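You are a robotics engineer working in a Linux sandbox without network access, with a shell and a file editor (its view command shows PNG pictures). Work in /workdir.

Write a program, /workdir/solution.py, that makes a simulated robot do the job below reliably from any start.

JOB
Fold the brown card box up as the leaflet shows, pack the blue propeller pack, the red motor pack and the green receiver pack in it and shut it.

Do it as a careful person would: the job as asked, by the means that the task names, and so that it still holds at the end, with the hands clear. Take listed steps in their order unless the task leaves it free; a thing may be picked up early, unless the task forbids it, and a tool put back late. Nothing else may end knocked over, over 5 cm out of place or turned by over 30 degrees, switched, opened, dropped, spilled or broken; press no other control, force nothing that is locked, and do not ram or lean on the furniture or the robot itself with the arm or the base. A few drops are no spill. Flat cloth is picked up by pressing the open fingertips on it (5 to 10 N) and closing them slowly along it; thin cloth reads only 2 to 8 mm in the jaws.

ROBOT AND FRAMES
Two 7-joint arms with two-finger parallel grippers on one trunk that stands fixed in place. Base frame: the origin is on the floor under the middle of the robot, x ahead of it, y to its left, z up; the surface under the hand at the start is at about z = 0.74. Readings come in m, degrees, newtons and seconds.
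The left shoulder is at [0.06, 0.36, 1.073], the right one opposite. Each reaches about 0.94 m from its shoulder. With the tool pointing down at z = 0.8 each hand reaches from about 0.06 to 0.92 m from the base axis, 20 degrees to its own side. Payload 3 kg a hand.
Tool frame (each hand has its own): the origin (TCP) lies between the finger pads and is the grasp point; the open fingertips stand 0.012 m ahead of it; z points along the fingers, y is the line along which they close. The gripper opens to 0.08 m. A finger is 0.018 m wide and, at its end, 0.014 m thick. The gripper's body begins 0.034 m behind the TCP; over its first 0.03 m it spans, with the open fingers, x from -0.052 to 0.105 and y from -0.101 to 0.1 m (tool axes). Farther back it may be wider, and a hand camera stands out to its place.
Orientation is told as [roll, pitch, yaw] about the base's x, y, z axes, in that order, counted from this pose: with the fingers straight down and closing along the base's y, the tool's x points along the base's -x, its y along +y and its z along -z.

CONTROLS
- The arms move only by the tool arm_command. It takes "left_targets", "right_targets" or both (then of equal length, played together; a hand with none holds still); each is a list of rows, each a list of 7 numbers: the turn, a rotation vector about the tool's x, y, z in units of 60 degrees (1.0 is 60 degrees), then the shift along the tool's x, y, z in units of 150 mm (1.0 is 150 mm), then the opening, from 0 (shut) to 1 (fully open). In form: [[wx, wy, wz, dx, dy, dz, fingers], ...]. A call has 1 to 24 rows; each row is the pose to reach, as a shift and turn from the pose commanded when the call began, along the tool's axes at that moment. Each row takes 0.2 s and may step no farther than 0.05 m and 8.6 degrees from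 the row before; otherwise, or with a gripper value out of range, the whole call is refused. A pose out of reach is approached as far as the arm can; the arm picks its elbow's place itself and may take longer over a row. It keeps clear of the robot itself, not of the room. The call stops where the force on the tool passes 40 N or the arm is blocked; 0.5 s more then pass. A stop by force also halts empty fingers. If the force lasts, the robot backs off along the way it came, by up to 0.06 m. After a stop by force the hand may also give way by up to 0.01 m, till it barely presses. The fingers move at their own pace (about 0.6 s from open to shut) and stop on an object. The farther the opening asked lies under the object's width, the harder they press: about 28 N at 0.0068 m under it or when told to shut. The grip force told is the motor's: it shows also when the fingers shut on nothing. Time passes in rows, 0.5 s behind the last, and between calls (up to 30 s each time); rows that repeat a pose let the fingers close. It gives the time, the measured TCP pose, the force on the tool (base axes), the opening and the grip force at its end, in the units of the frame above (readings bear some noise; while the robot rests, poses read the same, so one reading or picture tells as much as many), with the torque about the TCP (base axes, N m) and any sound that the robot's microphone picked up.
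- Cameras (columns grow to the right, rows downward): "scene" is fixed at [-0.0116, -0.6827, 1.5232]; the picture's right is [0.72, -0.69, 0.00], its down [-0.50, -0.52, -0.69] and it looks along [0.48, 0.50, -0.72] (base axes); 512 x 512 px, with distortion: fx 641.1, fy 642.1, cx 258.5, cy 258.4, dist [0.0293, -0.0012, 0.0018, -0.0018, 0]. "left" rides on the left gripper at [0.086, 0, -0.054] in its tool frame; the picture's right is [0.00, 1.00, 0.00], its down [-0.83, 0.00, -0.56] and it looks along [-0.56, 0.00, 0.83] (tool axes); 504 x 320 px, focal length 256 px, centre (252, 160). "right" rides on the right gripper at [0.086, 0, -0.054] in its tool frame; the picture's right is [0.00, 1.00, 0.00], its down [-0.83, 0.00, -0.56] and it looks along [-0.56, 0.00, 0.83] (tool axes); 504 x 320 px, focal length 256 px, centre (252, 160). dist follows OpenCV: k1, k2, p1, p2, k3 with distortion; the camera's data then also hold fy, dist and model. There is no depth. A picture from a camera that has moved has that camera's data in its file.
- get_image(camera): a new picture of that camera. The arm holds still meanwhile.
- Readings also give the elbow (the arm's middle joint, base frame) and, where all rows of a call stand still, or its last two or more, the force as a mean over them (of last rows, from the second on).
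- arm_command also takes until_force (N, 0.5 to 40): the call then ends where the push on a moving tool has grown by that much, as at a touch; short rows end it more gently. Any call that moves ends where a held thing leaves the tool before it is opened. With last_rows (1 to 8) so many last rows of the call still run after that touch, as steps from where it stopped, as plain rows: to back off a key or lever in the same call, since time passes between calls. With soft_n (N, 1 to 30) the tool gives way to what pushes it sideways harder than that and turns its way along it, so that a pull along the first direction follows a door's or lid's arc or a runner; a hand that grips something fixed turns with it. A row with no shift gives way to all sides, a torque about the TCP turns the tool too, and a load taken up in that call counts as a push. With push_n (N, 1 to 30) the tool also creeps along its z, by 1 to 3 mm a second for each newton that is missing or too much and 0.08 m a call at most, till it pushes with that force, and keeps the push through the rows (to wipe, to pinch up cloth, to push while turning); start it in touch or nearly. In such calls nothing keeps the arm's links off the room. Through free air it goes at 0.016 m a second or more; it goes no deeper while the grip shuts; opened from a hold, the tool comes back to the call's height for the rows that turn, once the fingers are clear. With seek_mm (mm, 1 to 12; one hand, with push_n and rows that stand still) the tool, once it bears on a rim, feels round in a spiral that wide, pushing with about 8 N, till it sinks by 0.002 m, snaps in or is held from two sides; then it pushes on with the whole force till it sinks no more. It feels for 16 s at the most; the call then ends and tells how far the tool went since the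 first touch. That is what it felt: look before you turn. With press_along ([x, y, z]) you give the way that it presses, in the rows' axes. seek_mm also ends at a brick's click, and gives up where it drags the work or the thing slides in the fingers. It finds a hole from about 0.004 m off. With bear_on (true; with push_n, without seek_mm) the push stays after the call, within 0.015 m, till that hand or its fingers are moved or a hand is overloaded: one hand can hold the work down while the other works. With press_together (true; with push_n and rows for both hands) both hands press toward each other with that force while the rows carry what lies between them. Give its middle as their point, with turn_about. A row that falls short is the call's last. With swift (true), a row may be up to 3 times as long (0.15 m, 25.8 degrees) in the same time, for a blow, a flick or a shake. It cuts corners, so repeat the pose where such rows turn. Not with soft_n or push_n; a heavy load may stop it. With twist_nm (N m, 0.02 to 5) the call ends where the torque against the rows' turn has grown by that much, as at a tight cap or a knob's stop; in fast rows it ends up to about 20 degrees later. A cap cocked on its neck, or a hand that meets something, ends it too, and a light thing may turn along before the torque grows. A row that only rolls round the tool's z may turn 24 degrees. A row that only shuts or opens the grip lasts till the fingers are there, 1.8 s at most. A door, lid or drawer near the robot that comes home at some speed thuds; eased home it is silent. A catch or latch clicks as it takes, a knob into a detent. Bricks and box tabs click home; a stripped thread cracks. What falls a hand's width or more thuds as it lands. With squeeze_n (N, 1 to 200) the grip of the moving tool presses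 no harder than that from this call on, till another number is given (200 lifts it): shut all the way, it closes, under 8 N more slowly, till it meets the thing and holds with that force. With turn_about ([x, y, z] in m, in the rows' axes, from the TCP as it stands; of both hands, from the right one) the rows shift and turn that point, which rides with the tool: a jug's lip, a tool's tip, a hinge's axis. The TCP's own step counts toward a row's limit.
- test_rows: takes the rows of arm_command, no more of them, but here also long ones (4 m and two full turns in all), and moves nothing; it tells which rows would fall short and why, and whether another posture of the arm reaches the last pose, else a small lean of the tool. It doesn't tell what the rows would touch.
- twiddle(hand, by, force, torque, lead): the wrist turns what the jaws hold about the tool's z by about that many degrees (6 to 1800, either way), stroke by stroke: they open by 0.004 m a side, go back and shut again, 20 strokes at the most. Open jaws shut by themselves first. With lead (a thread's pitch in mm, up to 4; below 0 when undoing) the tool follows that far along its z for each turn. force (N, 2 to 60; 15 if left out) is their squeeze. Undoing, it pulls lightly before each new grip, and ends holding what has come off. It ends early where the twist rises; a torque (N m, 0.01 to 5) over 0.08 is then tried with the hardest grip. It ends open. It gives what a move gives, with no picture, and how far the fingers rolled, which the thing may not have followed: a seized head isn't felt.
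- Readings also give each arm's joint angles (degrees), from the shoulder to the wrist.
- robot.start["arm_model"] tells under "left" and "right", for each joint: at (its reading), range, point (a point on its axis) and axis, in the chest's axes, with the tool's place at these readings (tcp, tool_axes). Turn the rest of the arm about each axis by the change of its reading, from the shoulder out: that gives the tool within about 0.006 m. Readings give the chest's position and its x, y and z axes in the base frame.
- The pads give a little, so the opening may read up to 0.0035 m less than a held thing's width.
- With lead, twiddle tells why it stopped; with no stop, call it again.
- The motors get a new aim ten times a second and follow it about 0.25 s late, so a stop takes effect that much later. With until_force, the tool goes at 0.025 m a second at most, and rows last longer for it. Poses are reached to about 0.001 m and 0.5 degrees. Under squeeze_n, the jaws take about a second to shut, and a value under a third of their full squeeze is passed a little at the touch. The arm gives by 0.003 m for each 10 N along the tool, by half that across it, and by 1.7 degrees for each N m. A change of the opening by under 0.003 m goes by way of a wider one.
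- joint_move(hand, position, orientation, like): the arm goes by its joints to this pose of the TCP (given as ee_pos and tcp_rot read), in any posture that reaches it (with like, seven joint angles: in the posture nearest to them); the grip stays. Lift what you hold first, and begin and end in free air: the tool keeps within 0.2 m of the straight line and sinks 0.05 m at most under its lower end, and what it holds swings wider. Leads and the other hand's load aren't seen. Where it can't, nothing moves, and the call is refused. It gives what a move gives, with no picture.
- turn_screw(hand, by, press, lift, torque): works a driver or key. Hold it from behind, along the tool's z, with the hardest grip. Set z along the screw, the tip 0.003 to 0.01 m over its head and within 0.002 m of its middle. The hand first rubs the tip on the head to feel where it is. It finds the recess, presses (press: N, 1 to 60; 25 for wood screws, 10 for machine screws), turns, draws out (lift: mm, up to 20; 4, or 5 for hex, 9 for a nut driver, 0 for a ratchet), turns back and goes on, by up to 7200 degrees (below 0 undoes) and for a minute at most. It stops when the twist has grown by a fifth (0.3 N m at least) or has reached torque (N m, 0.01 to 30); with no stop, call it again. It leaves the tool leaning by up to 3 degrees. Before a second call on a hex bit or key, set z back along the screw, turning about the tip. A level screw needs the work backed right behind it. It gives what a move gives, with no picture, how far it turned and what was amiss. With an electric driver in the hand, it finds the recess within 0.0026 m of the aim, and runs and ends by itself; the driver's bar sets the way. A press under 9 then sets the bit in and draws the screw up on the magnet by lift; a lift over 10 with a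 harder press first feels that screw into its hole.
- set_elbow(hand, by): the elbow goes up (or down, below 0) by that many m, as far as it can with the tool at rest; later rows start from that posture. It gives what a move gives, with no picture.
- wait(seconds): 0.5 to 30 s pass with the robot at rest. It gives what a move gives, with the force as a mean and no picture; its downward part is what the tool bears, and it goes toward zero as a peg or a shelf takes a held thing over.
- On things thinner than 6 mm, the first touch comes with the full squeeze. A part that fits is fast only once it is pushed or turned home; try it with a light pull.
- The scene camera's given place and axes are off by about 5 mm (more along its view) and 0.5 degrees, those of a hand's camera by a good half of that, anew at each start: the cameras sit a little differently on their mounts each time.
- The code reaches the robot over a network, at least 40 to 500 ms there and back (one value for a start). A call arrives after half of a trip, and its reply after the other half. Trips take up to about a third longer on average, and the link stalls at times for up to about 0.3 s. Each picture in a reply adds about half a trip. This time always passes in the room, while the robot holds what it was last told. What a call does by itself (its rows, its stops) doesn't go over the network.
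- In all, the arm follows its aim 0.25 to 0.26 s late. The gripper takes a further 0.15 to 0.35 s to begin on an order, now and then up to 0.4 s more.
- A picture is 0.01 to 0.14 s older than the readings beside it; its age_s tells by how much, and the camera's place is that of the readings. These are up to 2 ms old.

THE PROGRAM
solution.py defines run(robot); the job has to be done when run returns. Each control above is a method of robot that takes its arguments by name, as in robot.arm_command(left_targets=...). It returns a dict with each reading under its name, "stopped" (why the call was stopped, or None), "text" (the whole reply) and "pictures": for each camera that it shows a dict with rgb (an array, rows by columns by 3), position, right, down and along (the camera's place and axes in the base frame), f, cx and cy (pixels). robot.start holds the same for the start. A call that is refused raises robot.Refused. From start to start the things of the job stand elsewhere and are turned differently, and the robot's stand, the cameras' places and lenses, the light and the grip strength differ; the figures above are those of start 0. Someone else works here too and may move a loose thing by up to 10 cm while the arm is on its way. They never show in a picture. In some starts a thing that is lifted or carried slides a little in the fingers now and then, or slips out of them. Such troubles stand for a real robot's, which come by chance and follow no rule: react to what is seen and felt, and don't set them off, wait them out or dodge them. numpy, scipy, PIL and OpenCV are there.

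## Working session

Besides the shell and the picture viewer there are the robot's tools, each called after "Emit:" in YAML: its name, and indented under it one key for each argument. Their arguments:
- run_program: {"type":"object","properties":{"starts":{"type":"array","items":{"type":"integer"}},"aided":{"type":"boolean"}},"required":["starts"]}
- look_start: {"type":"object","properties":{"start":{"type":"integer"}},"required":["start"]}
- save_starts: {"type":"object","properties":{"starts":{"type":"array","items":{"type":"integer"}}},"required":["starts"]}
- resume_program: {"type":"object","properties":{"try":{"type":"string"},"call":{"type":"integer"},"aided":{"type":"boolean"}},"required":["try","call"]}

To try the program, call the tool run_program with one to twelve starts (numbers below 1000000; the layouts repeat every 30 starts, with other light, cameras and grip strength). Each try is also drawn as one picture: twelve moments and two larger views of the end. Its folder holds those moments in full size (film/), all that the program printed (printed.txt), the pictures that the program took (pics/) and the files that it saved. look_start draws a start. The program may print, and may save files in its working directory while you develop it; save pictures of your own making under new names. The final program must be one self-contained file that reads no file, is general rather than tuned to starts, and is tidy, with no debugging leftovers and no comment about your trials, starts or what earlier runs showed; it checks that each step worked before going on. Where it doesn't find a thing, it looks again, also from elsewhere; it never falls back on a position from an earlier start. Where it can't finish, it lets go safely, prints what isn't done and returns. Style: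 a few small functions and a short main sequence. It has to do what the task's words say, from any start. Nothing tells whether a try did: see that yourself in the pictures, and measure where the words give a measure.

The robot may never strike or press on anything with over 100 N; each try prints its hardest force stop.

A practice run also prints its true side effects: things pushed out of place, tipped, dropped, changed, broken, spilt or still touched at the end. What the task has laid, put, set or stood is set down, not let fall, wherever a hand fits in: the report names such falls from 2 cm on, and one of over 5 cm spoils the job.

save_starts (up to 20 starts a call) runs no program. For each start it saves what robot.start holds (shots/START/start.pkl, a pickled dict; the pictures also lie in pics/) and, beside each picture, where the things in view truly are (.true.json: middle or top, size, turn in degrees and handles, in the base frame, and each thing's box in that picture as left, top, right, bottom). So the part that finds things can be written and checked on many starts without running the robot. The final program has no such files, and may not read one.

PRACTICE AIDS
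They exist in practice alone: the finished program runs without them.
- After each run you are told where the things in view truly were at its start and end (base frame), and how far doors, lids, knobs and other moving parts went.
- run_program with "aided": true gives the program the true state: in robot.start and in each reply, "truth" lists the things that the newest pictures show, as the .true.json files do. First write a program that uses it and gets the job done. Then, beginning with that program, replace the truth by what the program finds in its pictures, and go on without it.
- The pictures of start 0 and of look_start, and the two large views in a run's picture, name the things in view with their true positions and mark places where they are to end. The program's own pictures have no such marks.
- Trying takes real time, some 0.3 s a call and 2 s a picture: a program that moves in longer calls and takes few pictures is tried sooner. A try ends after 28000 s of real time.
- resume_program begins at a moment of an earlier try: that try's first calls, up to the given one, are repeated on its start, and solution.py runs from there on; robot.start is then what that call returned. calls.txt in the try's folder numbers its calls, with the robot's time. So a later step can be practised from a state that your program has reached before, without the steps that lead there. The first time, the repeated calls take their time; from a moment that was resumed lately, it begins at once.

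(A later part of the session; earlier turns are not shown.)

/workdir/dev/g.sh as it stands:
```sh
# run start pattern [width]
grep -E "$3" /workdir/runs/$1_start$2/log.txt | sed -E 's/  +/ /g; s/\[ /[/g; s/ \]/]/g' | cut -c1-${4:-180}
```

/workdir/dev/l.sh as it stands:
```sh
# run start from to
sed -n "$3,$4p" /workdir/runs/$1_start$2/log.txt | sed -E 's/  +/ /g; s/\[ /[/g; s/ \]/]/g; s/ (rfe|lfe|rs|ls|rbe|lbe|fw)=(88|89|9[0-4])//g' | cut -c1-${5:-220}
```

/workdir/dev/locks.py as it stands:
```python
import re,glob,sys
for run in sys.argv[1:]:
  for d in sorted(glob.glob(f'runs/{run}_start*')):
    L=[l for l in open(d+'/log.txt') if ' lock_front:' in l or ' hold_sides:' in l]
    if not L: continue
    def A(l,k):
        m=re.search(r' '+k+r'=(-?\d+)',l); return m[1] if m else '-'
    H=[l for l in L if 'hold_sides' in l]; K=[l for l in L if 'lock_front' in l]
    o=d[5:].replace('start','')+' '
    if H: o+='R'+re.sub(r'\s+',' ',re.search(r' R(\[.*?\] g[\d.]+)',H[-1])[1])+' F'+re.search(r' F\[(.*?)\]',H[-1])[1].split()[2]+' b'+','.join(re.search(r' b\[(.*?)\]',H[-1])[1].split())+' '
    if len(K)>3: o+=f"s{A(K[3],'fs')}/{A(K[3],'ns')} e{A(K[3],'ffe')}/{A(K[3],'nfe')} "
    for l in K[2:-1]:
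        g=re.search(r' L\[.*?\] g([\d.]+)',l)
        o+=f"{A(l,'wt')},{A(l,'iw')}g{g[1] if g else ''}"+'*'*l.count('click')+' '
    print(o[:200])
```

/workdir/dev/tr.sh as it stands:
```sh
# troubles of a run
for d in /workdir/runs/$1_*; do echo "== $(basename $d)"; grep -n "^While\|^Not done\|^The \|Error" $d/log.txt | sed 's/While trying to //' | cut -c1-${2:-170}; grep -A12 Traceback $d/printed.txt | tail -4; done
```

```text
truly, at the start (base frame, m): brown card box middle [0.502, -0.188, 0.741], turned -177.0 degrees; blue propeller pack middle [0.666, 0.072, 0.749], turned 75.0 degrees; brown card box inside top [0.502, -0.19, 0.743], turned -177.0 degrees; red motor pack middle [0.398, 0.059, 0.75], turned 99.0 degrees; green receiver pack middle [0.561, 0.085, 0.748], turned -19.0 degrees; box leaflet middle [0.749, -0.27, 0.873], turned -90.0 degrees; brown card box left back ear middle [0.605, -0.294, 0.741], turned to 0.0 degrees (shut 90.0, open 0.0); brown card box back wall middle [0.508, -0.3, 0.741], turned to -0.0 degrees (shut 90.0, open 0.0); brown card box left side middle [0.599, -0.183, 0.741], turned to -0.0 degrees (shut 90.0, open 0.0); brown card box left lid wing middle [0.601, -0.405, 0.741], turned to 0.0 degrees (shut 90.0, open 0.0); brown card box inner wall middle [0.492, -0.019, 0.741], turned to 0.0 degrees (shut 90.0, open 0.0); brown card box lid middle [0.515, -0.407, 0.741], turned to 0.0 degrees (shut 90.0, open 0.0); label carton middle [0.783, -0.325, 1.249], turned -94.0 degrees; brown card box wall top middle [0.494, -0.047, 0.741], turned to -0.0 degrees (shut 90.0, open 0.0); brown card box left front ear middle [0.592, -0.07, 0.741], turned to -0.0 degrees (shut 90.0, open 0.0); brown card box front wall middle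 [0.495, -0.076, 0.741], turned to -0.0 degrees (shut 90.0, open 0.0)
truly, at the end (base frame, m): brown card box middle [0.466, -0.084, 0.741], turned 178.0 degrees; brown card box wall top middle [0.468, -0.001, 0.792], turned to 93.3 degrees (shut 90.0, open 0.0); brown card box lid flap middle [0.468, -0.009, 0.773], turned to 87.4 degrees (shut 90.0, open 0.0); brown card box front wall middle [0.468, 0.003, 0.767], turned to 89.5 degrees (shut 90.0, open 0.0); brown card box inner wall middle [0.468, -0.004, 0.767], turned to 85.9 degrees (shut 90.0, open 0.0); brown card box lid middle [0.465, -0.091, 0.793], turned to 92.1 degrees (shut 90.0, open 0.0); brown card box left lid wing middle [0.533, -0.09, 0.773], turned to 89.5 degrees (shut 90.0, open 0.0); brown card box left side middle [0.537, -0.086, 0.767], turned to 89.6 degrees (shut 90.0, open 0.0); brown card box back wall middle [0.463, -0.172, 0.767], turned to 87.5 degrees (shut 90.0, open 0.0); brown card box right lid wing middle [0.398, -0.086, 0.773], turned to 88.0 degrees (shut 90.0, open 0.0); brown card box right side middle [0.394, -0.082, 0.767], turned to 89.8 degrees (shut 90.0, open 0.0); box leaflet middle [0.749, -0.27, 0.873], turned -90.0 degrees; light switch middle [0.836, 0.11, 1.15], turned to 9.0 degrees (shut -9.0, open 9.0); label carton middle [0.783, -0.325, 1.249], turned -94.0 degrees; lamp strip carton middle [0.783, -0.417, 1.262], turned -87.0 degrees
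truly, parts that move: brown card box left back ear turns from 90 (shut) to 0 (open) degrees: 0 at the start, 0 to 165.8 on the way, 89.4 at the end; brown card box back wall turns from 90 (shut) to 0 (open) degrees: -0 at the start, -0.5 to 90.5 on the way, 87.5 at the end; brown card box left side turns from 90 (shut) to 0 (open) degrees: -0 at the start, -0 to 125.8 on the way, 89.6 at the end; brown card box left lid wing turns from 90 (shut) to 0 (open) degrees: 0 at the start, 0 to 172 on the way, 89.5 at the end; brown card box inner wall turns from 90 (shut) to 0 (open) degrees: 0 at the start, 0 to 109.6 on the way, 85.9 at the end; brown card box lid turns from 90 (shut) to 0 (open) degrees: 0 at the start, -1.3 to 92.1 on the way, 92.1 at the end; brown card box wall top turns from 90 (shut) to 0 (open) degrees: -0 at the start, -0.2 to 94.5 on the way, 93.3 at the end; brown card box left front ear turns from 90 (shut) to 0 (open) degrees: -0 at the start, -0 to 165.9 on the way, 89.6 at the end

start 11: the program ran to its end; ended at 798 s after 315 calls; force stops 0; side effects: none; picture: runs/105_start11/film.png
truly, at the start (base frame, m): brown card box middle [0.471, -0.012, 0.741], turned 173.0 degrees; blue propeller pack middle [0.431, 0.246, 0.749], turned 149.0 degrees; brown card box inside top [0.471, -0.013, 0.743], turned 173.0 degrees; red motor pack middle [0.523, 0.285, 0.75], turned -91.0 degrees; green receiver pack middle [0.609, 0.233, 0.748], turned -31.0 degrees; brown card box back wall middle [0.457, -0.123, 0.741], turned to -0.0 degrees (shut 90.0, open 0.0); brown card box left side middle [0.567, -0.023, 0.741], turned to -0.0 degrees (shut 90.0, open 0.0); brown card box left back ear middle [0.554, -0.134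, 0.741], turned to 0.0 degrees (shut 90.0, open 0.0); brown card box right side middle [0.374, 0.0, 0.741], turned to -0.0 degrees (shut 90.0, open 0.0); brown card box right back ear middle [0.361, -0.111, 0.741], turned to 0.0 degrees (shut 90.0, open 0.0); brown card box front wall middle [0.484, 0.1, 0.741], turned to -0.0 degrees (shut 90.0, open 0.0); brown card box lid middle [0.444, -0.229, 0.741], turned to 0.0 degrees (shut 90.0, open 0.0); brown card box left front ear middle [0.581, 0.088, 0.741], turned to -0.0 degrees (shut 90.0, open 0.0); box leaflet middle [0.749, -0.07, 0.873], turned -90.0 degrees; brown card box wall top middle [0.488, 0.128, 0.741], turned to -0.0 degrees (shut 90.0, open 0.0); brown card box left lid wing middle [0.53, -0.243, 0.741], turned to 0.0 degrees (shut 90.0, open 0.0)
truly, at the end (base frame, m): brown card box middle [0.469, -0.006, 0.741], turned 178.0 degrees; brown card box wall top middle [0.472, 0.078, 0.793], turned to 82.9 degrees (shut 90.0, open 0.0); brown card box lid flap middle [0.472, 0.069, 0.772], turned to 87.5 degrees (shut 90.0, open 0.0); brown card box inner wall middle [0.472, 0.074, 0.768], turned to 96.2 degrees (shut 90.0, open 0.0); brown card box front wall middle [0.472, 0.081, 0.767], turned to 89.5 degrees (shut 90.0, open 0.0); brown card box lid middle [0.469, -0.013, 0.793], turned to 92.2 degrees (shut 90.0, open 0.0); brown card box left lid wing middle [0.536, -0.012, 0.773], turned to 90.1 degrees (shut 90.0, open 0.0); brown card box left side middle [0.541, -0.009, 0.767], turned to 89.2 degrees (shut 90.0, open 0.0); brown card box back wall middle [0.465, -0.094, 0.767], turned to 87.5 degrees (shut 90.0, open 0.0); brown card box right lid wing middle [0.402, -0.007, 0.773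], turned to 89.6 degrees (shut 90.0, open 0.0); brown card box right side middle [0.398, -0.003, 0.767], turned to 90.6 degrees (shut 90.0, open 0.0); box leaflet middle [0.749, -0.07, 0.873], turned -90.0 degrees
truly, parts that move: brown card box back wall turns from 90 (shut) to 0 (open) degrees: -0 at the start, -0.6 to 90.5 on the way, 87.5 at the end; brown card box left side turns from 90 (shut) to 0 (open) degrees: -0 at the start, -0 to 124.7 on the way, 89.2 at the end; brown card box left back ear turns from 90 (shut) to 0 (open) degrees: 0 at the start, 0 to 167 on the way, 89.7 at the end; brown card box right side turns from 90 (shut) to 0 (open) degrees: -0 at the start, -0.7 to 127.9 on the way, 90.6 at the end; brown card box right back ear turns from 90 (shut) to 0 (open) degrees: 0 at the start, 0 to 167.8 on the way, 89.5 at the end; brown card box front wall turns from 90 (shut) to 0 (open) degrees: -0 at the start, -0.3 to 90.5 on the way, 89.5 at the end; brown card box lid turns from 90 (shut) to 0 (open) degrees: 0 at the start, -1.3 to 92.2 on the way, 92.2 at the end; brown card box left front ear turns from 90 (shut) to 0 (open) degrees: -0 at the start, -0.2 to 166.1 on the way, 89.6 at the end

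start 15: the program ran to its end; ended at 912 s after 414 calls; force stops 2, the hardest at 41 N; side effects: none; picture: runs/105_start15/film.png
truly, at the start (base frame, m): brown card box middle [0.385, -0.247, 0.741], turned 173.0 degrees; blue propeller pack middle [0.318, 0.078, 0.749], turned 40.0 degrees; brown card box inside top [0.385, -0.249, 0.743], turned 173.0 degrees; red motor pack middle [0.305, -0.019, 0.75], turned 68.0 degrees; green receiver pack middle [0.414, 0.064, 0.748], turned -136.0 degrees; brown card box left side middle [0.481, -0.258, 0.741], turned to -0.0 degrees (shut 90.0, open 0.0); brown card box front wall middle [0.398, -0.136, 0.741], turned to -0.0 degrees (shut 90.0, open 0.0); brown card box back wall middle [0.372, -0.359, 0.741], turned to -0.0 degrees (shut 90.0, open 0.0); brown card box left front ear middle [0.494, -0.147, 0.741], turned to -0.0 degrees (shut 90.0, open 0.0); box leaflet middle [0.649, -0.27, 0.873], turned -90.0 degrees; brown card box right side middle [0.288, -0.236, 0.741], turned to -0.0 degrees (shut 90.0, open 0.0); brown card box left back ear middle [0.469, -0.369, 0.741], turned to 0.0 degrees (shut 90.0, open 0.0); brown card box wall top middle [0.401, -0.107, 0.741], turned to -0.0 degrees (shut 90.0, open 0.0); brown card box right front ear middle [0.301, -0.125, 0.741], turned to -0.0 degrees (shut 90.0, open 0.0); brown card box inner wall middle [0.404, -0.079, 0.741], turned to 0.0 degrees (shut 90.0, open 0.0); brown card box right back ear middle [0.276, -0.347, 0.741], turned to 0.0 degrees (shut 90.0, open 0.0)
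truly, at the end (base frame, m): brown card box middle [0.367, 0.033, 0.741], turned 178.0 degrees; brown card box wall top middle [0.37, 0.116, 0.792], turned to 91.0 degrees (shut 90.0, open 0.0); brown card box lid flap middle [0.37, 0.108, 0.771], turned to 87.1 degrees (shut 90.0, open 0.0); brown card box front wall middle [0.37, 0.12, 0.767], turned to 89.4 degrees (shut 90.0, open 0.0); brown card box inner wall middle [0.37, 0.113, 0.767], turned to 88.2 degrees (shut 90.0, open 0.0); brown card box lid middle [0.367, 0.026, 0.792], turned to 92.5 degrees (shut 90.0, open 0.0); brown card box left lid wing middle [0.435, 0.027, 0.773], turned to 88.2 degrees (shut 90.0, open 0.0); brown card box left side middle [0.439, 0.03, 0.767], turned to 89.3 degrees (shut 90.0, open 0.0); brown card box back wall middle [0.364, -0.055, 0.767], turned to 87.5 degrees (shut 90.0, open 0.0); brown card box right lid wing middle [0.3, 0.031, 0.773], turned to 89.7 degrees (shut 90.0, open 0.0); brown card box right side middle [0.296, 0.035, 0.767], turned to 90.7 degrees (shut 90.0, open 0.0); box leaflet middle [0.649, -0.27, 0.873], turned -90.0 degrees
truly, parts that move: brown card box left side turns from 90 (shut) to 0 (open) degrees: -0 at the start, -0 to 125.5 on the way, 89.3 at the end; brown card box front wall turns from 90 (shut) to 0 (open) degrees: -0 at the start, -0.5 to 90.5 on the way, 89.4 at the end; brown card box back wall turns from 90 (shut) to 0 (open) degrees: -0 at the start, -0.4 to 90.5 on the way, 87.5 at the end; brown card box left front ear turns from 90 (shut) to 0 (open) degrees: -0 at the start, -0 to 165.8 on the way, 89.6 at the end; brown card box right side turns from 90 (shut) to 0 (open) degrees: -0 at the start, -0.1 to 126.9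 on the way, 90.7 at the end; brown card box left back ear turns from 90 (shut) to 0 (open) degrees: 0 at the start, 0 to 166.8 on the way, 89.4 at the end; brown card box wall top turns from 90 (shut) to 0 (open) degrees: -0 at the start, -0.1 to 97.2 on the way, 91 at the end; brown card box right front ear turns from 90 (shut) to 0 (open) degrees: -0 at the start, -0 to 166.7 on the way, 89.6 at the end

start 16: the program ran to its end; ended at 897 s after 360 calls; force stops 0; side effects: none; picture: runs/105_start16/film.png
truly, at the start (base frame, m): brown card box middle [0.412, -0.127, 0.741], turned -180.0 degrees; blue propeller pack middle [0.366, 0.161, 0.749], turned -96.0 degrees; brown card box inside top [0.412, -0.128, 0.743], turned -180.0 degrees; red motor pack middle [0.59, 0.17, 0.75], turned 139.0 degrees; green receiver pack middle [0.495, 0.113, 0.748], turned -55.0 degrees; box leaflet middle [0.65, -0.098, 0.873], turned -90.0 degrees; brown card box left side middle [0.509, -0.126, 0.741], turned to -0.0 degrees (shut 90.0, open 0.0); brown card box left back ear middle [0.51, -0.238, 0.741], turned to 0.0 degrees (shut 90.0, open 0.0); brown card box left front ear middle [0.508, -0.014, 0.741], turned to -0.0 degrees (shut 90.0, open 0.0); connector carton middle [0.683, -0.357, 1.24], turned -92.0 degrees; brown card box back wall middle [0.413, -0.239, 0.741], turned to -0.0 degrees (shut 90.0, open 0.0); brown card box front wall middle [0.411, -0.014, 0.741], turned to -0.0 degrees (shut 90.0, open 0.0); brown card box wall top middle [0.411, 0.014, 0.741], turned to -0.0 degrees (shut 90.0, open 0.0); brown card box inner wall middle [0.411, 0.043, 0.741], turned to 0.0 degrees (shut 90.0, open 0.0); brown card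 box left lid wing middle [0.5, -0.349, 0.741], turned to 0.0 degrees (shut 90.0, open 0.0); brown card box right side middle [0.315, -0.127, 0.741], turned to -0.0 degrees (shut 90.0, open 0.0)
truly, at the end (base frame, m): brown card box middle [0.374, 0.033, 0.741], turned 179.0 degrees; brown card box wall top middle [0.375, 0.117, 0.792], turned to 93.9 degrees (shut 90.0, open 0.0); brown card box lid flap middle [0.375, 0.108, 0.772], turned to 87.3 degrees (shut 90.0, open 0.0); brown card box front wall middle [0.375, 0.12, 0.767], turned to 89.5 degrees (shut 90.0, open 0.0); brown card box inner wall middle [0.375, 0.113, 0.767], turned to 85.3 degrees (shut 90.0, open 0.0); brown card box lid middle [0.373, 0.026, 0.793], turned to 92.3 degrees (shut 90.0, open 0.0); brown card box left lid wing middle [0.441, 0.028, 0.773], turned to 89.5 degrees (shut 90.0, open 0.0); brown card box back wall middle [0.372, -0.054, 0.767], turned to 87.5 degrees (shut 90.0, open 0.0); brown card box left side middle [0.445, 0.032, 0.767], turned to 89.6 degrees (shut 90.0, open 0.0); brown card box right lid wing middle [0.306, 0.031, 0.773], turned to 89.5 degrees (shut 90.0, open 0.0); brown card box right side middle [0.302, 0.035, 0.767], turned to 89.7 degrees (shut 90.0, open 0.0); box leaflet middle [0.65, -0.098, 0.873], turned -90.0 degrees; connector carton middle [0.683, -0.357, 1.24], turned -92.0 degrees
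truly, parts that move: brown card box left side turns from 90 (shut) to 0 (open) degrees: -0 at the start, -0 to 125.9 on the way, 89.6 at the end; brown card box left back ear turns from 90 (shut) to 0 (open) degrees: 0 at the start, 0 to 166 on the way, 89.4 at the end; brown card box left front ear turns from 90 (shut) to 0 (open) degrees: -0 at the start, -0 to 166.5 on the way, 89.6 at the end; brown card box back wall turns from 90 (shut) to 0 (open) degrees: -0 at the start, -0.8 to 90.5 on the way, 87.5 at the end; brown card box front wall turns from 90 (shut) to 0 (open) degrees: -0 at the start, -0.4 to 90.4 on the way, 89.5 at the end; brown card box wall top turns from 90 (shut) to 0 (open) degrees: -0 at the start, -0.2 to 97.5 on the way, 93.9 at the end; brown card box inner wall turns from 90 (shut) to 0 (open) degrees: 0 at the start, 0 to 108.8 on the way, 85.3 at the end; brown card box left lid wing turns from 90 (shut) to 0 (open) degrees: 0 at the start, 0 to 172 on the way, 89.5 at the end

start 23: the program ran to its end; ended at 731 s after 310 calls; force stops 0; side effects: none; picture: runs/105_start23/film.png
truly, at the start (base frame, m): brown card box middle [0.401, -0.066, 0.741], turned -174.0 degrees; blue propeller pack middle [0.322, 0.223, 0.749], turned -163.0 degrees; brown card box inside top [0.402, -0.068, 0.743], turned -174.0 degrees; red motor pack middle [0.407, 0.179, 0.75], turned -102.0 degrees; green receiver pack middle [0.475, 0.204, 0.748], turned 76.0 degrees; light switch middle [0.736, 0.26, 1.15], turned to 9.0 degrees (shut -9.0, open 9.0); brown card box left side middle [0.498, -0.055, 0.741], turned to -0.0 degrees (shut 90.0, open 0.0); brown card box right side middle [0.305, -0.077, 0.741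], turned to -0.0 degrees (shut 90.0, open 0.0); brown card box front wall middle [0.389, 0.045, 0.741], turned to -0.0 degrees (shut 90.0, open 0.0); box leaflet middle [0.649, -0.12, 0.873], turned -90.0 degrees; brown card box back wall middle [0.414, -0.178, 0.741], turned to -0.0 degrees (shut 90.0, open 0.0); brown card box wall top middle [0.386, 0.074, 0.741], turned to -0.0 degrees (shut 90.0, open 0.0); brown card box left front ear middle [0.485, 0.056, 0.741], turned to -0.0 degrees (shut 90.0, open 0.0); brown card box left back ear middle [0.51, -0.167, 0.741], turned to 0.0 degrees (shut 90.0, open 0.0); brown card box right front ear middle [0.292, 0.035, 0.741], turned to -0.0 degrees (shut 90.0, open 0.0); brown card box right back ear middle [0.317, -0.188, 0.741], turned to 0.0 degrees (shut 90.0, open 0.0)
truly, at the end (base frame, m): brown card box middle [0.37, 0.038, 0.741], turned 178.0 degrees; brown card box wall top middle [0.372, 0.121, 0.792], turned to 94.7 degrees (shut 90.0, open 0.0); brown card box lid flap middle [0.372, 0.113, 0.773], turned to 87.6 degrees (shut 90.0, open 0.0); brown card box front wall middle [0.372, 0.125, 0.767], turned to 89.5 degrees (shut 90.0, open 0.0); brown card box inner wall middle [0.372, 0.117, 0.767], turned to 84.5 degrees (shut 90.0, open 0.0); brown card box lid middle [0.369, 0.031, 0.793], turned to 92.0 degrees (shut 90.0, open 0.0); brown card box left lid wing middle [0.437, 0.032, 0.773], turned to 89.0 degrees (shut 90.0, open 0.0); brown card box back wall middle [0.367, -0.05, 0.767], turned to 87.5 degrees (shut 90.0, open 0.0); brown card box left side middle [0.441, 0.035, 0.767], turned to 89.8 degrees (shut 90.0, open 0.0); brown card box right lid wing middle [0.302, 0.036, 0.773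], turned to 88.8 degrees (shut 90.0, open 0.0); brown card box right side middle [0.298, 0.04, 0.767], turned to 90.3 degrees (shut 90.0, open 0.0); box leaflet middle [0.649, -0.12, 0.873], turned -90.0 degrees
truly, parts that move: light switch turns from -9 (shut) to 9 (open) degrees: 9 at the start, 9 to 9 on the way, 9 at the end; brown card box left side turns from 90 (shut) to 0 (open) degrees: -0 at the start, -0 to 129.9 on the way, 89.8 at the end; brown card box right side turns from 90 (shut) to 0 (open) degrees: -0 at the start, -0.1 to 124.6 on the way, 90.3 at the end; brown card box front wall turns from 90 (shut) to 0 (open) degrees: -0 at the start, -0.4 to 89.9 on the way, 89.5 at the end; brown card box back wall turns from 90 (shut) to 0 (open) degrees: -0 at the start, -0.4 to 90.5 on the way, 87.5 at the end; brown card box wall top turns from 90 (shut) to 0 (open) degrees: -0 at the start, -0.2 to 97.4 on the way, 94.7 at the end; brown card box left front ear turns from 90 (shut) to 0 (open) degrees: -0 at the start, -0 to 165.6 on the way, 89.6 at the end; brown card box left back ear turns from 90 (shut) to 0 (open) degrees: 0 at the start, 0 to 165.4 on the way, 89.4 at the end

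start 8: the program ran to its end; ended at 706 s after 318 calls; force stops 0; side effects: none; picture: runs/105_start8/film.png
truly, at the start (base frame, m): brown card box middle [0.467, -0.104, 0.741], turned -175.0 degrees; blue propeller pack middle [0.387, 0.23, 0.749], turned 150.0 degrees; brown card box inside top [0.467, -0.106, 0.743], turned -175.0 degrees; red motor pack middle [0.593, 0.15, 0.75], turned -180.0 degrees; green receiver pack middle [0.478, 0.168, 0.748], turned 114.0 degrees; box leaflet middle [0.699, -0.12, 0.873], turned -90.0 degrees; lamp strip carton middle [0.733, -0.267, 1.262], turned -87.0 degrees; connector carton middle [0.733, -0.357, 1.24], turned -92.0 degrees; brown card box left back ear middle [0.573, -0.207, 0.741], turned to 0.0 degrees (shut 90.0, open 0.0); brown card box left side middle [0.564, -0.096, 0.741], turned to -0.0 degrees (shut 90.0, open 0.0); brown card box back wall middle [0.477, -0.216, 0.741], turned to -0.0 degrees (shut 90.0, open 0.0); brown card box left lid wing middle [0.572, -0.318, 0.741], turned to 0.0 degrees (shut 90.0, open 0.0); brown card box lid middle [0.486, -0.322, 0.741], turned to 0.0 degrees (shut 90.0, open 0.0); brown card box left front ear middle [0.555, 0.016, 0.741], turned to -0.0 degrees (shut 90.0, open 0.0); brown card box right back ear middle [0.38, -0.223, 0.741], turned to 0.0 degrees (shut 90.0, open 0.0); brown card box front wall middle [0.458, 0.008, 0.741], turned to -0.0 degrees (shut 90.0, open 0.0)
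truly, at the end (base frame, m): brown card box middle [0.419, -0.071, 0.741], turned 179.0 degrees; brown card box wall top middle [0.421, 0.013, 0.792], turned to 92.6 degrees (shut 90.0, open 0.0); brown card box lid flap middle [0.42, 0.005, 0.772], turned to 87.4 degrees (shut 90.0, open 0.0); brown card box front wall middle [0.421, 0.016, 0.767], turned to 89.4 degrees (shut 90.0, open 0.0); brown card box inner wall middle [0.42, 0.009, 0.767], turned to 86.6 degrees (shut 90.0, open 0.0); brown card box lid middle [0.418, -0.078, 0.793], turned to 92.2 degrees (shut 90.0, open 0.0); brown card box left lid wing middle [0.486, -0.076, 0.773], turned to 89.0 degrees (shut 90.0, open 0.0); brown card box left side middle [0.49, -0.072, 0.767], turned to 89.5 degrees (shut 90.0, open 0.0); brown card box back wall middle [0.416, -0.158, 0.767], turned to 87.5 degrees (shut 90.0, open 0.0); brown card box right lid wing middle [0.351, -0.073, 0.773], turned to 88.5 degrees (shut 90.0, open 0.0); brown card box right side middle [0.347, -0.069, 0.767], turned to 90.0 degrees (shut 90.0, open 0.0); brown card box right back ear middle [0.374, -0.153, 0.767], turned to 89.5 degrees (shut 90.0, open 0.0); box leaflet middle [0.699, -0.12, 0.873], turned -90.0 degrees; connector carton middle [0.733, -0.357, 1.24], turned -92.0 degrees; lamp strip carton middle [0.733, -0.267, 1.262], turned -87.0 degrees
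truly, parts that move: brown card box left back ear turns from 90 (shut) to 0 (open) degrees: 0 at the start, 0 to 165.6 on the way, 89.4 at the end; brown card box left side turns from 90 (shut) to 0 (open) degrees: -0 at the start, -0 to 125.7 on the way, 89.5 at the end; brown card box back wall turns from 90 (shut) to 0 (open) degrees: -0 at the start, -0.5 to 90.5 on the way, 87.5 at the end; brown card box left lid wing turns from 90 (shut) to 0 (open) degrees: 0 at the start, 0 to 172 on the way, 89 at the end; brown card box lid turns from 90 (shut) to 0 (open) degrees: 0 at the start, -1.3 to 92.2 on the way, 92.2 at the end; brown card box left front ear turns from 90 (shut) to 0 (open) degrees: -0 at the start, -0 to 166.2 on the way, 89.6 at the end; brown card box right back ear turns from 90 (shut) to 0 (open) degrees: 0 at the start, 0 to 168.2 on the way, 89.5 at the end; brown card box front wall turns from 90 (shut) to 0 (open) degrees: -0 at the start, -0.4 to 90.5 on the way, 89.4 at the end
```

```bash
cd /workdir; cp -r src old/src_105; bash dev/tr.sh 105 200; sed -i "s/if ' lock_front:' in l or ' hold_sides:' in l\]/if ' lock_front:' in l or ' hold_sides:' in l or ' roll_front:' in l]/; s/K=\[l for l in L if 'lock_front' in l\]/K=[l for l in L if 'lock_front' in l or 'roll_front' in l]/" dev/locks.py; python3 dev/locks.py 105; grep -c "leant on" runs/105_*/log.txt; grep -n "limit at" runs/105_*/log.txt | cut -c1-260
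```

```text
== 105_start1
357:The box is folded, packed and shut.
== 105_start11
291:The box is folded, packed and shut.
== 105_start15
382:The box is folded, packed and shut.
== 105_start16
331:The box is folded, packed and shut.
== 105_start18
330:The box is folded, packed and shut.
== 105_start2
310:The box is folded, packed and shut.
== 105_start23
285:The box is folded, packed and shut.
== 105_start24
329:The box is folded, packed and shut.
== 105_start26
140:fold the front wall to 33 degrees: the card's edge was not felt
336:The box is folded, packed and shut.
== 105_start29
363:The box is folded, packed and shut.
== 105_start8
293:The box is folded, packed and shut.
== 105_start9
311:The box is folded, packed and shut.
105_1 R[ 1.7 -82.5 45. ] g22.0 F22 b-1,0,0 s89/89 e-/- 97,51g36.5 70,108g11.4 79,102g9.0 79,102g 79,101g9.6 81,99g9.6** 
105_11 R[ 0.6 -84. 44.9] g24.0 F18 b1,0,0 s90/89 e-/- 76,72g36.6 78,102g9.2 78,103g9.2 78,103g 77,103g9.6 79,101g9.7 81,98g9.8** 
105_15 R[ 2.3 -83.2 44.6] g22.2 F18 b0,-1,0 s91/90 e-/- 97,51g36.1 68,112g9.0 68,112g 68,112g9.0 69,111g9.1 78,103g9.4 81,99g9.3** 
105_16 R[ 1. -83.7 43.7] g22.7 F18 b0,0,0 s91/89 e-/- 98,50g36.6 71,109g9.2 72,108g 72,108g9.2 73,107g9.2 91,89g9.6** 
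105_18 R[ 0. -85. 44.6] g25.5 F27 b0,0,0 s89/89 e-/- 80,68g35.8 80,88g19.2 72,109g9.1 73,107g 73,107g9.5 78,102g10.1 80,99g9.9** 
105_2 R[ 0.5 -84.6 45.8] g27.1 F15 b1,0,0 s88/88 e-/- 98,52g35.8 72,100g14.1 76,105g9.3 76,104g 76,104g9.6 80,100g9.6** 
105_23 R[ 1. -84.5 44.2] g23.2 F16 b1,0,0 s91/90 e-/- 97,51g36.5 80,100g9.3** 80,100g 
105_24 R[ 2.7 -84.6 44.1] g22.5 F16 b1,0,0 s91/88 e-/- 96,54g35.8 74,107g9.0 77,103g9.0 77,103g 77,103g9.3 81,99g9.2** 
105_26 R[ 0.6 -83.6 43.9] g21.6 F18 b0,-1,0 s89/89 e-/- 97,51g36.2 87,77g21.2 71,109g8.9 71,109g 73,107g9.5 80,100g9.8** 
105_29 R[ 4.5 -83.4 44.5] g23.7 F22 b-1,-1,0 s92/90 e-/- 98,50g36.6 71,109g9.2 72,108g 72,108g9.1 73,108g9.1 73,107g9.1 88,91g12.9** 
105_8 R[ 0.4 -83.9 45.3] g27.2 F19 b0,0,0 s90/91 e-/- 98,51g35.6 70,109g10.4 71,109g9.3 72,108g 72,108g9.2 80,100g9.3** 
105_9 R[ 0.3 -85.1 44.3] g22.9 F14 b0,0,0 s89/89 e-/- 94,58g36.7 80,86g18.4 70,110g9.1 71,109g 71,109g9.2 78,102g9.3 80,100g9.6** 
runs/105_start1/log.txt:0
runs/105_start11/log.txt:0
runs/105_start15/log.txt:0
runs/105_start16/log.txt:1
runs/105_start18/log.txt:0
runs/105_start2/log.txt:0
runs/105_start23/log.txt:0
runs/105_start24/log.txt:0
runs/105_start26/log.txt:0
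runs/105_start29/log.txt:0
runs/105_start8/log.txt:0
runs/105_start9/log.txt:0
runs/105_start15/log.txt:75:[85] shove_blank:260 R[  -0.1 -337.2    1.2] g59.9/0 F[-1  0  0] b[ 1 20  0]0  ['stopped in row 2 (right hand): the force on the tool passed its limit at 40 N (the readings are from after the stop); the commanded pose is now the mea
runs/105_start15/log.txt:218:[239] lock_front:404 L[ 0.2 81.9 15.2] g9.4/5 F[ 1 -1  1] b[ 3 -1  0]0 fs=88 FW=90 ns=88 wt=78 iw=103 ['stopped in row 4 (left hand): the force on the tool passed its limit at 41 N (the readings are from after the stop); the comman
runs/105_start2/log.txt:132:[147] roll_front:389 L[-0.5 83.1 16.6] g14.1/10 F[0 2 0] R[  0.3 -84.4  47.8] g29.1/0 F[-1  0  3] b[0 2 2]-0 t1 fs=88 FW=89 wt=72 ns=88 iw=100 ['stopped in row 11 (right hand): the force on the tool passed its limit at 40 N (the rea
runs/105_start24/log.txt:159:[176] roll_front:389 L[-0.1 84.  16.4] g9.0/37 F[ 0  0 -1] R[  1.9 -85.1  48.3] g30.1/0 F[0 1 2] b[2 1 2]0 t1 iw=107 fs=91 wt=74 FW=90 nbe=94 ns=88 ['stopped in row 11 (right hand): the force on the tool passed its limit at 40 N (t
runs/105_start26/log.txt:64:[72] travel:210 L[-139.4   20.9   13.6] g0.0/20 F[ 0  0 -1] R[ 37.6 -24.2   7. ] g79.9/0 F[-1  1  4] b[ 1 -2  0]0 fs=16 ns=24 ['stopped in row 2 (right hand): the force on the tool passed its limit at 40 N (the readings are from aft
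runs/105_start26/log.txt:123:[138] lift_edge:279 L[ -0.4 206.6   0.7] g13.2/2 F[ 1 -1 -1] rF[-1  0 31] b[ 0 -1  0]-0 fs=62 ns=62 ['stopped in row 4 (left hand): the force on the tool passed its limit at 40 N (the readings are from after the stop); the commande
runs/105_start26/log.txt:169:[185] roll_front:389 L[ 1.1 78.2 16.4] g21.2/3 F[ 0  1 -1] R[  1.1 -83.9  48.4] g29.5/0 F[ 0 -1  2] b[1 0 2]-0 t1 fs=89 FW=89 ns=89 wt=87 nbe=93 iw=77 ['stopped in row 7 (right hand): the force on the tool passed its limit at 40 N 
runs/105_start29/log.txt:94:[104] travel:210 L[-139.6   19.7   13. ] g0.0/27 F[-1  0  1] R[ 36.  -23.5   6.8] g79.7/0 F[-1  0  3] b[-1  0 -1]-0 ns=15 fs=20 ['stopped in row 2 (right hand): the force on the tool passed its limit at 40 N (the readings are from a
runs/105_start9/log.txt:20:[25] square_blank:246 L[ 88.1 166.1  20.3] g1.2/3 F[0 0 0] R[  79.1 -329.4   23.2] g0.0/22 F[ 0  1 -1] b[ 0  0 -1]-0  ['stopped in row 4 (left hand): the force on the tool passed its limit at 40 N (the readings are from after the sto
runs/105_start9/log.txt:21:[26] square_blank:246 L[ 89.1 164.8   0.5] g0.2/0 F[0 1 0] R[  77.8 -329.4    2.7] g0.0/23 F[0 0 0] b[ 0  0 -1]-0  ['stopped in row 7 (left hand): the force on the tool passed its limit at 40 N (the readings are from after the stop);
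runs/105_start9/log.txt:142:[157] roll_front:389 L[ 1.6 82.2 15.1] g18.4/16 F[0 2 2] R[  0.9 -84.2  47.8] g27.4/0 F[-1  0  2] b[1 3 0]-0 fs=89 iw=86 wt=80 FW=89 nbe=86 ns=89 ['stopped in row 8 (right hand): the force on the tool passed its limit at 40 N (the r
```

```bash
cd /workdir; grep -n -B3 -A2 "leant on" runs/105_start16/log.txt | cut -c1-420; echo; bash dev/l.sh 105 26 118 142 250
```

```text
150-[167] lift_edge:281 L[  1.4 178.7  46.2] g0.0/19 F[0 4 1] rF[-1 -4 32] b[0 0 0]0 fs=64 FW=9 wt=32 iw=14 ns=64 
151-[168] crack:291 L[ -0.1 211.1   9.6] g0.0/20 F[-1  0  0] rF[-1 -3 31] b[0 0 0]0 fs=64 wt=13 iw=3 ns=64 
152-[169] raise_front:354 L[  0.7 153.7  64.9] g0.0/20 F[0 2 0] rF[ 0 -4 31] b[0 0 0]0 fs=64 FW=26 wt=39 iw=12 ns=64 
153:[170] raise_front:355 L[ 0.3 80.7 82.5] g0.0/20 F[1 1 2] rF[ 0 -3 31] b[0 0 0]0 fs=64 FW=82 wt=33 iw=9 ns=64 ['the left forearm leant on something, up to 6 N']
154-[171] raise_front:356 L[  0.7 199.4 109.9] g0.0/20 F[ 0  0 -2] rF[-1 -3 30] b[0 0 0]0 fs=64 FW=39 wt=18 iw=3 ns=64 
155-[172] travel:210 L[ 22.6 100.1 169.1] g80.1/0 F[0 0 1] R[  26.9 -188.1  170.6] g80.0/0 F[1 0 0] b[0 0 0]0 fs=64 FW=39 wt=18 iw=3 

[133] pin:226 R[1.6 -25.7 4.3] g79.8/0 F[1 1 29] b[0 -1 0]-0 fs=62 ns=62 
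[134] lift_edge:274 L[-0.7 210.1 1.2] g0.0/20 F[0 0 0] rF[1 1 29] b[0 -1 0]-0 fs=62 ns=62 
[135] lift_edge:279 L[-0.6 210.1 1.3] g0.0/20 F[0 0 0] rF[1 1 29] b[0 -1 0]-0 fs=62 ns=62 
[136] lift_edge:279 L[-1. 208.8 1.] g0.0/19 F[0 0 0] rF[1 1 29] b[0 -1 0]-0 fs=62 ns=62 
[137] lift_edge:279 L[-0.3 207.8 0.7] g0.0/19 F[0 1 2] rF[1 1 29] b[0 -1 0]-0 fs=62 ns=62 
[138] lift_edge:279 L[-0.4 206.6 0.7] g13.2/2 F[1 -1 -1] rF[-1 0 31] b[0 -1 0]-0 fs=62 ns=62 ['stopped in row 4 (left hand): the force on the tool passed its limit at 40 N (the readings are from after the stop); the commanded pose is now the measured
[139] lift_edge:279 L[-0.1 204.3 0.7] g0.1/0 F[-1 2 4] R[-1.2 -25.9 4.8] g79.8/0 F[1 0 2] b[-1 -1 0]-0 fs=62 ns=62 
[140] lift_edge:279 L[0.6 202.9 0.5] g0.1/0 F[0 0 0] b[-1 -1 0]-0 fs=62 ns=62 
[141] lift_edge:279 L[-0.1 201.2 0.6] g0.1/0 F[0 1 0] b[-1 -1 0]-0 fs=62 ns=62 
[142] lift_edge:279 L[0.5 199.5 0.7] g0.1/0 F[0 0 0] b[-1 -3 0]-0 fs=62 ns=62 
[143] lift_edge:279 L[-0. 197.4 1.1] g0.1/0 F[0 1 0] b[-1 -5 0]-0 fs=62 ns=62 
[144] lift_edge:279 L[0.1 196. 0.6] g0.1/0 F[0 1 0] b[-1 -6 0]-0 fs=62 ns=62 
[145] lift_edge:279 L[0.7 194.8 0.9] g0.1/0 F[0 1 0] b[-1 -8 0]-0 fs=62 ns=62 
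[146] lift_edge:279 L[-0.1 193.1 0.7] g0.1/0 F[0 1 0] b[-1 -9 0]-0 fs=62 ns=62 
[147] lift_edge:279 L[0.4 191.7 0.6] g0.1/0 F[0 0 0] b[-1 -11 0]-0 fs=62 ns=62 
[148] lift_edge:279 L[0.7 189.7 1.] g0.1/0 F[1 1 0] b[-1 -13 0]-0 fs=62 ns=62 
[149] lift_edge:279 L[0.8 189.7 0.7] g0.1/0 F[0 1 2] b[-1 -13 0]-0 fs=62 ns=62 
[150] lift_edge:279 L[1.1 187.2 0.7] g0.1/0 F[0 0 1] b[-1 -15 0]-0 fs=62 ns=62 
[151] lift_edge:279 L[0.2 185.9 0.7] g0.1/0 F[0 1 0] b[-2 -16 0]-0 fs=62 ns=62 
[152] lift_edge:279 L[0.5 183.6 0.8] g0.1/0 F[0 0 0] b[-2 -19 0]-0 fs=62 ns=62 
[153] lift_edge:279 L[0.3 183.7 2.5] g0.1/0 F[1 0 0] b[-2 -19 0]-0 fs=62 ns=62 
[154] lift_edge:279 L[0. 183.1 1.2] g0.1/0 F[0 1 0] b[-2 -19 0]-0 fs=62 ns=62 
While trying to fold the front wall to 33 degrees: the card's edge was not felt
[155] let_go:1079 L[0. 183.1 1.2] g0.1/0 F[0 0 0] b[-2 -19 0]-0 fs=62 ns=62 
[156] let_go:1079 R[-1.2 -26.2 4.8] g79.9/1 F[0 0 0] b[-2 -19 0]-0 fs=62 ns=62 
```

```bash
cd /workdir; for s in 2 24 26 9 15 1; do echo == $s; bash dev/g.sh 105 $s "roll_front|lock_front|hold_sides" 170 | tail -n +4; done
```

```text
== 2
[146] roll_front:388 L[-0.5 72.4 12.4] g35.8/1 F[0 -2 2] rF[0 0 13] b[1 0 0]-0 fs=92 FW=89 fbe=94 wt=98 ns=92 iw=52 nbe=94 
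[147] roll_front:389 L[-0.5 83.1 16.6] g14.1/10 F[0 2 0] R[0.3 -84.4 47.8] g29.1/0 F[-1 0 3] b[0 2 2]-0 t1 fs=88 FW=89 wt=72 ns=88 iw=100 ['stopped in row 11 (right hand)
[148] roll_front:389 L[-0.7 83.4 18.9] g9.3/26 F[0 0 -1] R[-0. -84. 47.4] g26.8/0 F[0 0 3] b[1 1 2]-0 t1 fs=89 FW=90 fbe=94 bw=2 wt=76 ns=89 iw=105 nbe=96 
[149] roll_front:391 R[0.4 -82.9 70.2] g27.2/0 F[0 0 0] b[1 0 4]-0 t1 fs=89 FW=90 wt=76 ns=89 iw=104 
[150] lock_front:404 L[-0.4 83.8 18.8] g9.6/4 F[0 0 0] b[1 1 4]-0 t1 fs=88 FW=90 wt=76 ns=89 iw=104 
[151] lock_front:404 L[0.3 83. 8.9] g9.6/3 F[-2 2 12] b[1 0 0]-0 fs=89 FW=90 wt=80 ns=89 iw=100 ['heard: click, click']
[152] lock_front:405 L[0.2 83.3 8.9] g28.3/0 F[0 0 3] b[1 0 0]-0 fs=89 FW=90 wt=81 ns=89 iw=98 
== 24
[175] roll_front:388 L[0.2 73.3 13.2] g35.8/1 F[0 -1 2] rF[-1 0 14] b[1 0 0]0 iw=54 fs=90 wt=96 FW=89 nbe=94 ns=90 
[176] roll_front:389 L[-0.1 84. 16.4] g9.0/37 F[0 0 -1] R[1.9 -85.1 48.3] g30.1/0 F[0 1 2] b[2 1 2]0 t1 iw=107 fs=91 wt=74 FW=90 nbe=94 ns=88 ['stopped in row 11 (right h
[177] roll_front:389 L[-0.2 83.5 20.] g9.0/45 F[0 0 0] R[0.9 -84.9 47.6] g27.0/0 F[0 0 4] b[2 0 0]0 iw=103 fs=89 wt=77 FW=90 nbe=94 ns=89 
[178] roll_front:391 R[1.4 -82.8 70.4] g27.0/0 F[0 -1 0] b[2 0 0]0 iw=103 fs=89 wt=77 FW=90 ns=89 
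[179] lock_front:404 L[-0.3 83.3 19.6] g9.3/6 F[0 0 1] b[2 0 0]0 iw=103 fs=89 wt=77 FW=90 ns=89 
[180] lock_front:404 L[0.7 82.4 8.9] g9.2/6 F[1 0 8] b[2 -1 0]0 iw=99 fs=89 wt=81 FW=90 ns=89 ['heard: click, click']
[181] lock_front:405 L[0.8 83.1 9.] g28.6/0 F[0 -1 3] b[2 -1 0]0 iw=98 fs=89 wt=81 FW=90 ns=89 
== 26
[184] roll_front:388 L[0.6 72. 14.] g36.2/1 F[0 -2 1] rF[-3 0 20] b[1 -1 0]-0 fs=92 FW=88 ns=92 wt=97 iw=51 
[185] roll_front:389 L[1.1 78.2 16.4] g21.2/3 F[0 1 -1] R[1.1 -83.9 48.4] g29.5/0 F[0 -1 2] b[1 0 2]-0 t1 fs=89 FW=89 ns=89 wt=87 nbe=93 iw=77 ['stopped in row 7 (right h
[186] roll_front:389 L[-0.7 83.6 19.] g8.9/25 F[0 1 1] R[0.5 -84.2 46.8] g26.4/0 F[0 0 5] b[1 0 0]-0 fs=89 FW=90 ns=90 wt=71 nbe=94 iw=109 
[187] roll_front:391 R[-0.8 -83.6 70.5] g27.1/0 F[0 0 0] b[0 -1 0]-0 fs=88 FW=90 ns=88 wt=71 iw=109 
[188] lock_front:404 L[-1.1 83. 18.2] g9.5/4 F[0 1 1] b[0 -1 0]-0 fs=88 FW=90 ns=88 wt=73 iw=107 
[189] lock_front:404 L[-0.6 81.7 8.7] g9.8/4 F[-1 3 12] b[0 -2 0]-0 fs=89 FW=90 ns=89 wt=80 iw=100 ['heard: click, click']
[190] lock_front:405 L[-0.8 82.4 8.7] g27.7/0 F[0 0 4] b[0 -2 0]-0 fs=89 FW=90 ns=89 wt=80 iw=99 
== 9
[156] roll_front:388 L[-0.3 75.1 12.5] g36.7/1 F[-1 -1 2] rF[-3 0 14] b[0 0 0]-0 fs=92 iw=58 wt=94 FW=88 ns=92 
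[157] roll_front:389 L[1.6 82.2 15.1] g18.4/16 F[0 2 2] R[0.9 -84.2 47.8] g27.4/0 F[-1 0 2] b[1 3 0]-0 fs=89 iw=86 wt=80 FW=89 nbe=86 ns=89 ['stopped in row 8 (right hand
[158] roll_front:389 L[-1. 83.8 19.2] g9.1/25 F[0 0 -1] R[0.4 -83.8 47.5] g26.7/0 F[0 0 5] b[-1 1 2]1 t1 fs=89 iw=110 wt=70 FW=90 ns=90 
[159] roll_front:391 R[0.4 -84. 69.9] g27.2/0 F[0 -1 1] b[-1 0 2]-0 t1 fs=89 iw=109 wt=71 FW=90 ns=89 
[160] lock_front:404 L[-0.5 83.3 18.7] g9.2/4 F[0 0 0] b[-1 0 2]-0 t1 fs=88 iw=109 wt=71 FW=90 ns=88 
[161] lock_front:404 L[0.7 82.8 9.1] g9.3/4 F[0 3 8] b[0 -1 0]-0 fs=89 iw=102 wt=78 FW=90 ns=89 
[162] lock_front:404 L[1. 82.3 8.9] g9.6/7 F[-3 8 19] b[0 -1 0]-0 fs=89 iw=100 wt=80 FW=90 ns=89 ['heard: click, click']
[163] lock_front:405 L[0.3 84. 9.] g27.4/0 F[0 0 1] b[1 -1 0]1 fs=89 iw=98 wt=81 FW=90 ns=89 
== 15
[234] roll_front:388 L[-1.4 71. 13.1] g36.1/1 F[1 -1 2] rF[-3 0 17] b[1 -1 0]-1 fs=91 FW=88 ns=90 wt=97 iw=51 
[235] roll_front:389 L[-1.3 84.4 19.5] g9.0/38 F[0 2 -1] R[2.2 -84.2 48.] g26.7/0 F[0 -1 6] b[2 2 2]0 t1 fs=91 FW=90 bw=1 ns=90 fbe=85 wt=68 iw=112 nbe=87 
[236] roll_front:391 R[1.6 -83.5 70.6] g27.5/0 F[0 0 0] b[2 0 4]0 fs=91 FW=90 ns=90 wt=68 iw=112 
[237] lock_front:404 L[-1.1 83.4 18.5] g9.0/38 F[0 0 0] b[2 0 2]0 fs=91 FW=90 ns=90 wt=68 iw=112 
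[238] lock_front:404 L[-0. 82.2 15.7] g9.1/38 F[-8 9 31] b[3 -1 0]0 fs=91 FW=90 ns=90 wt=69 iw=111 
[239] lock_front:404 L[0.2 81.9 15.2] g9.4/5 F[1 -1 1] b[3 -1 0]0 fs=88 FW=90 ns=88 wt=78 iw=103 ['stopped in row 4 (left hand): the force on the tool passed its limit at
[240] lock_front:404 L[1.6 82.2 8.8] g9.3/5 F[-4 4 23] R[-0.2 -83.4 70.5] g27.5/0 F[0 0 0] b[4 -1 0]0 fs=89 FW=90 ns=89 fbe=87 wt=81 iw=99 ['heard: click, click']
[241] lock_front:405 L[0.6 82.9 8.9] g28.5/0 F[0 0 1] b[3 -1 0]0 fs=89 FW=90 ns=89 fbe=87 wt=82 iw=97 
== 1
[207] roll_front:388 L[-0.1 70. 9.9] g36.5/1 F[0 -2 1] rF[-2 0 17] b[0 0 0]-0 fs=90 ns=90 iw=51 wt=97 FW=89 
[208] roll_front:389 L[1.2 82.9 17.8] g11.4/3 F[1 0 0] R[2.6 -83.2 48.4] g27.4/0 F[-1 0 2] b[1 1 4]1 t2 fs=89 bw=2 ns=89 iw=108 wt=70 FW=90 ['stopped in row 11 (left hand
[209] roll_front:389 L[0.5 83.5 19.4] g9.0/40 F[0 0 0] R[1.1 -84.3 48.] g27.4/0 F[1 0 5] b[0 0 0]-0 fs=90 ns=89 iw=102 wt=79 FW=90 
[210] roll_front:391 R[-0. -83.8 70.2] g27.5/0 F[0 1 1] b[0 0 0]-0 fs=89 ns=89 iw=102 wt=79 FW=90 
[211] lock_front:404 L[0.1 82.4 19.2] g9.6/6 F[0 0 0] b[0 -1 0]-0 fs=89 ns=89 iw=101 wt=79 FW=90 
[212] lock_front:404 L[1.1 82.6 8.7] g9.6/5 F[0 3 11] b[0 0 0]-0 fs=89 ns=89 iw=99 wt=81 FW=90 ['heard: click, click']
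[213] lock_front:405 L[0.2 82.3 8.6] g28.3/0 F[1 0 3] b[-1 -1 0]-0 fs=89 ns=89 iw=98 wt=82 FW=90 
```

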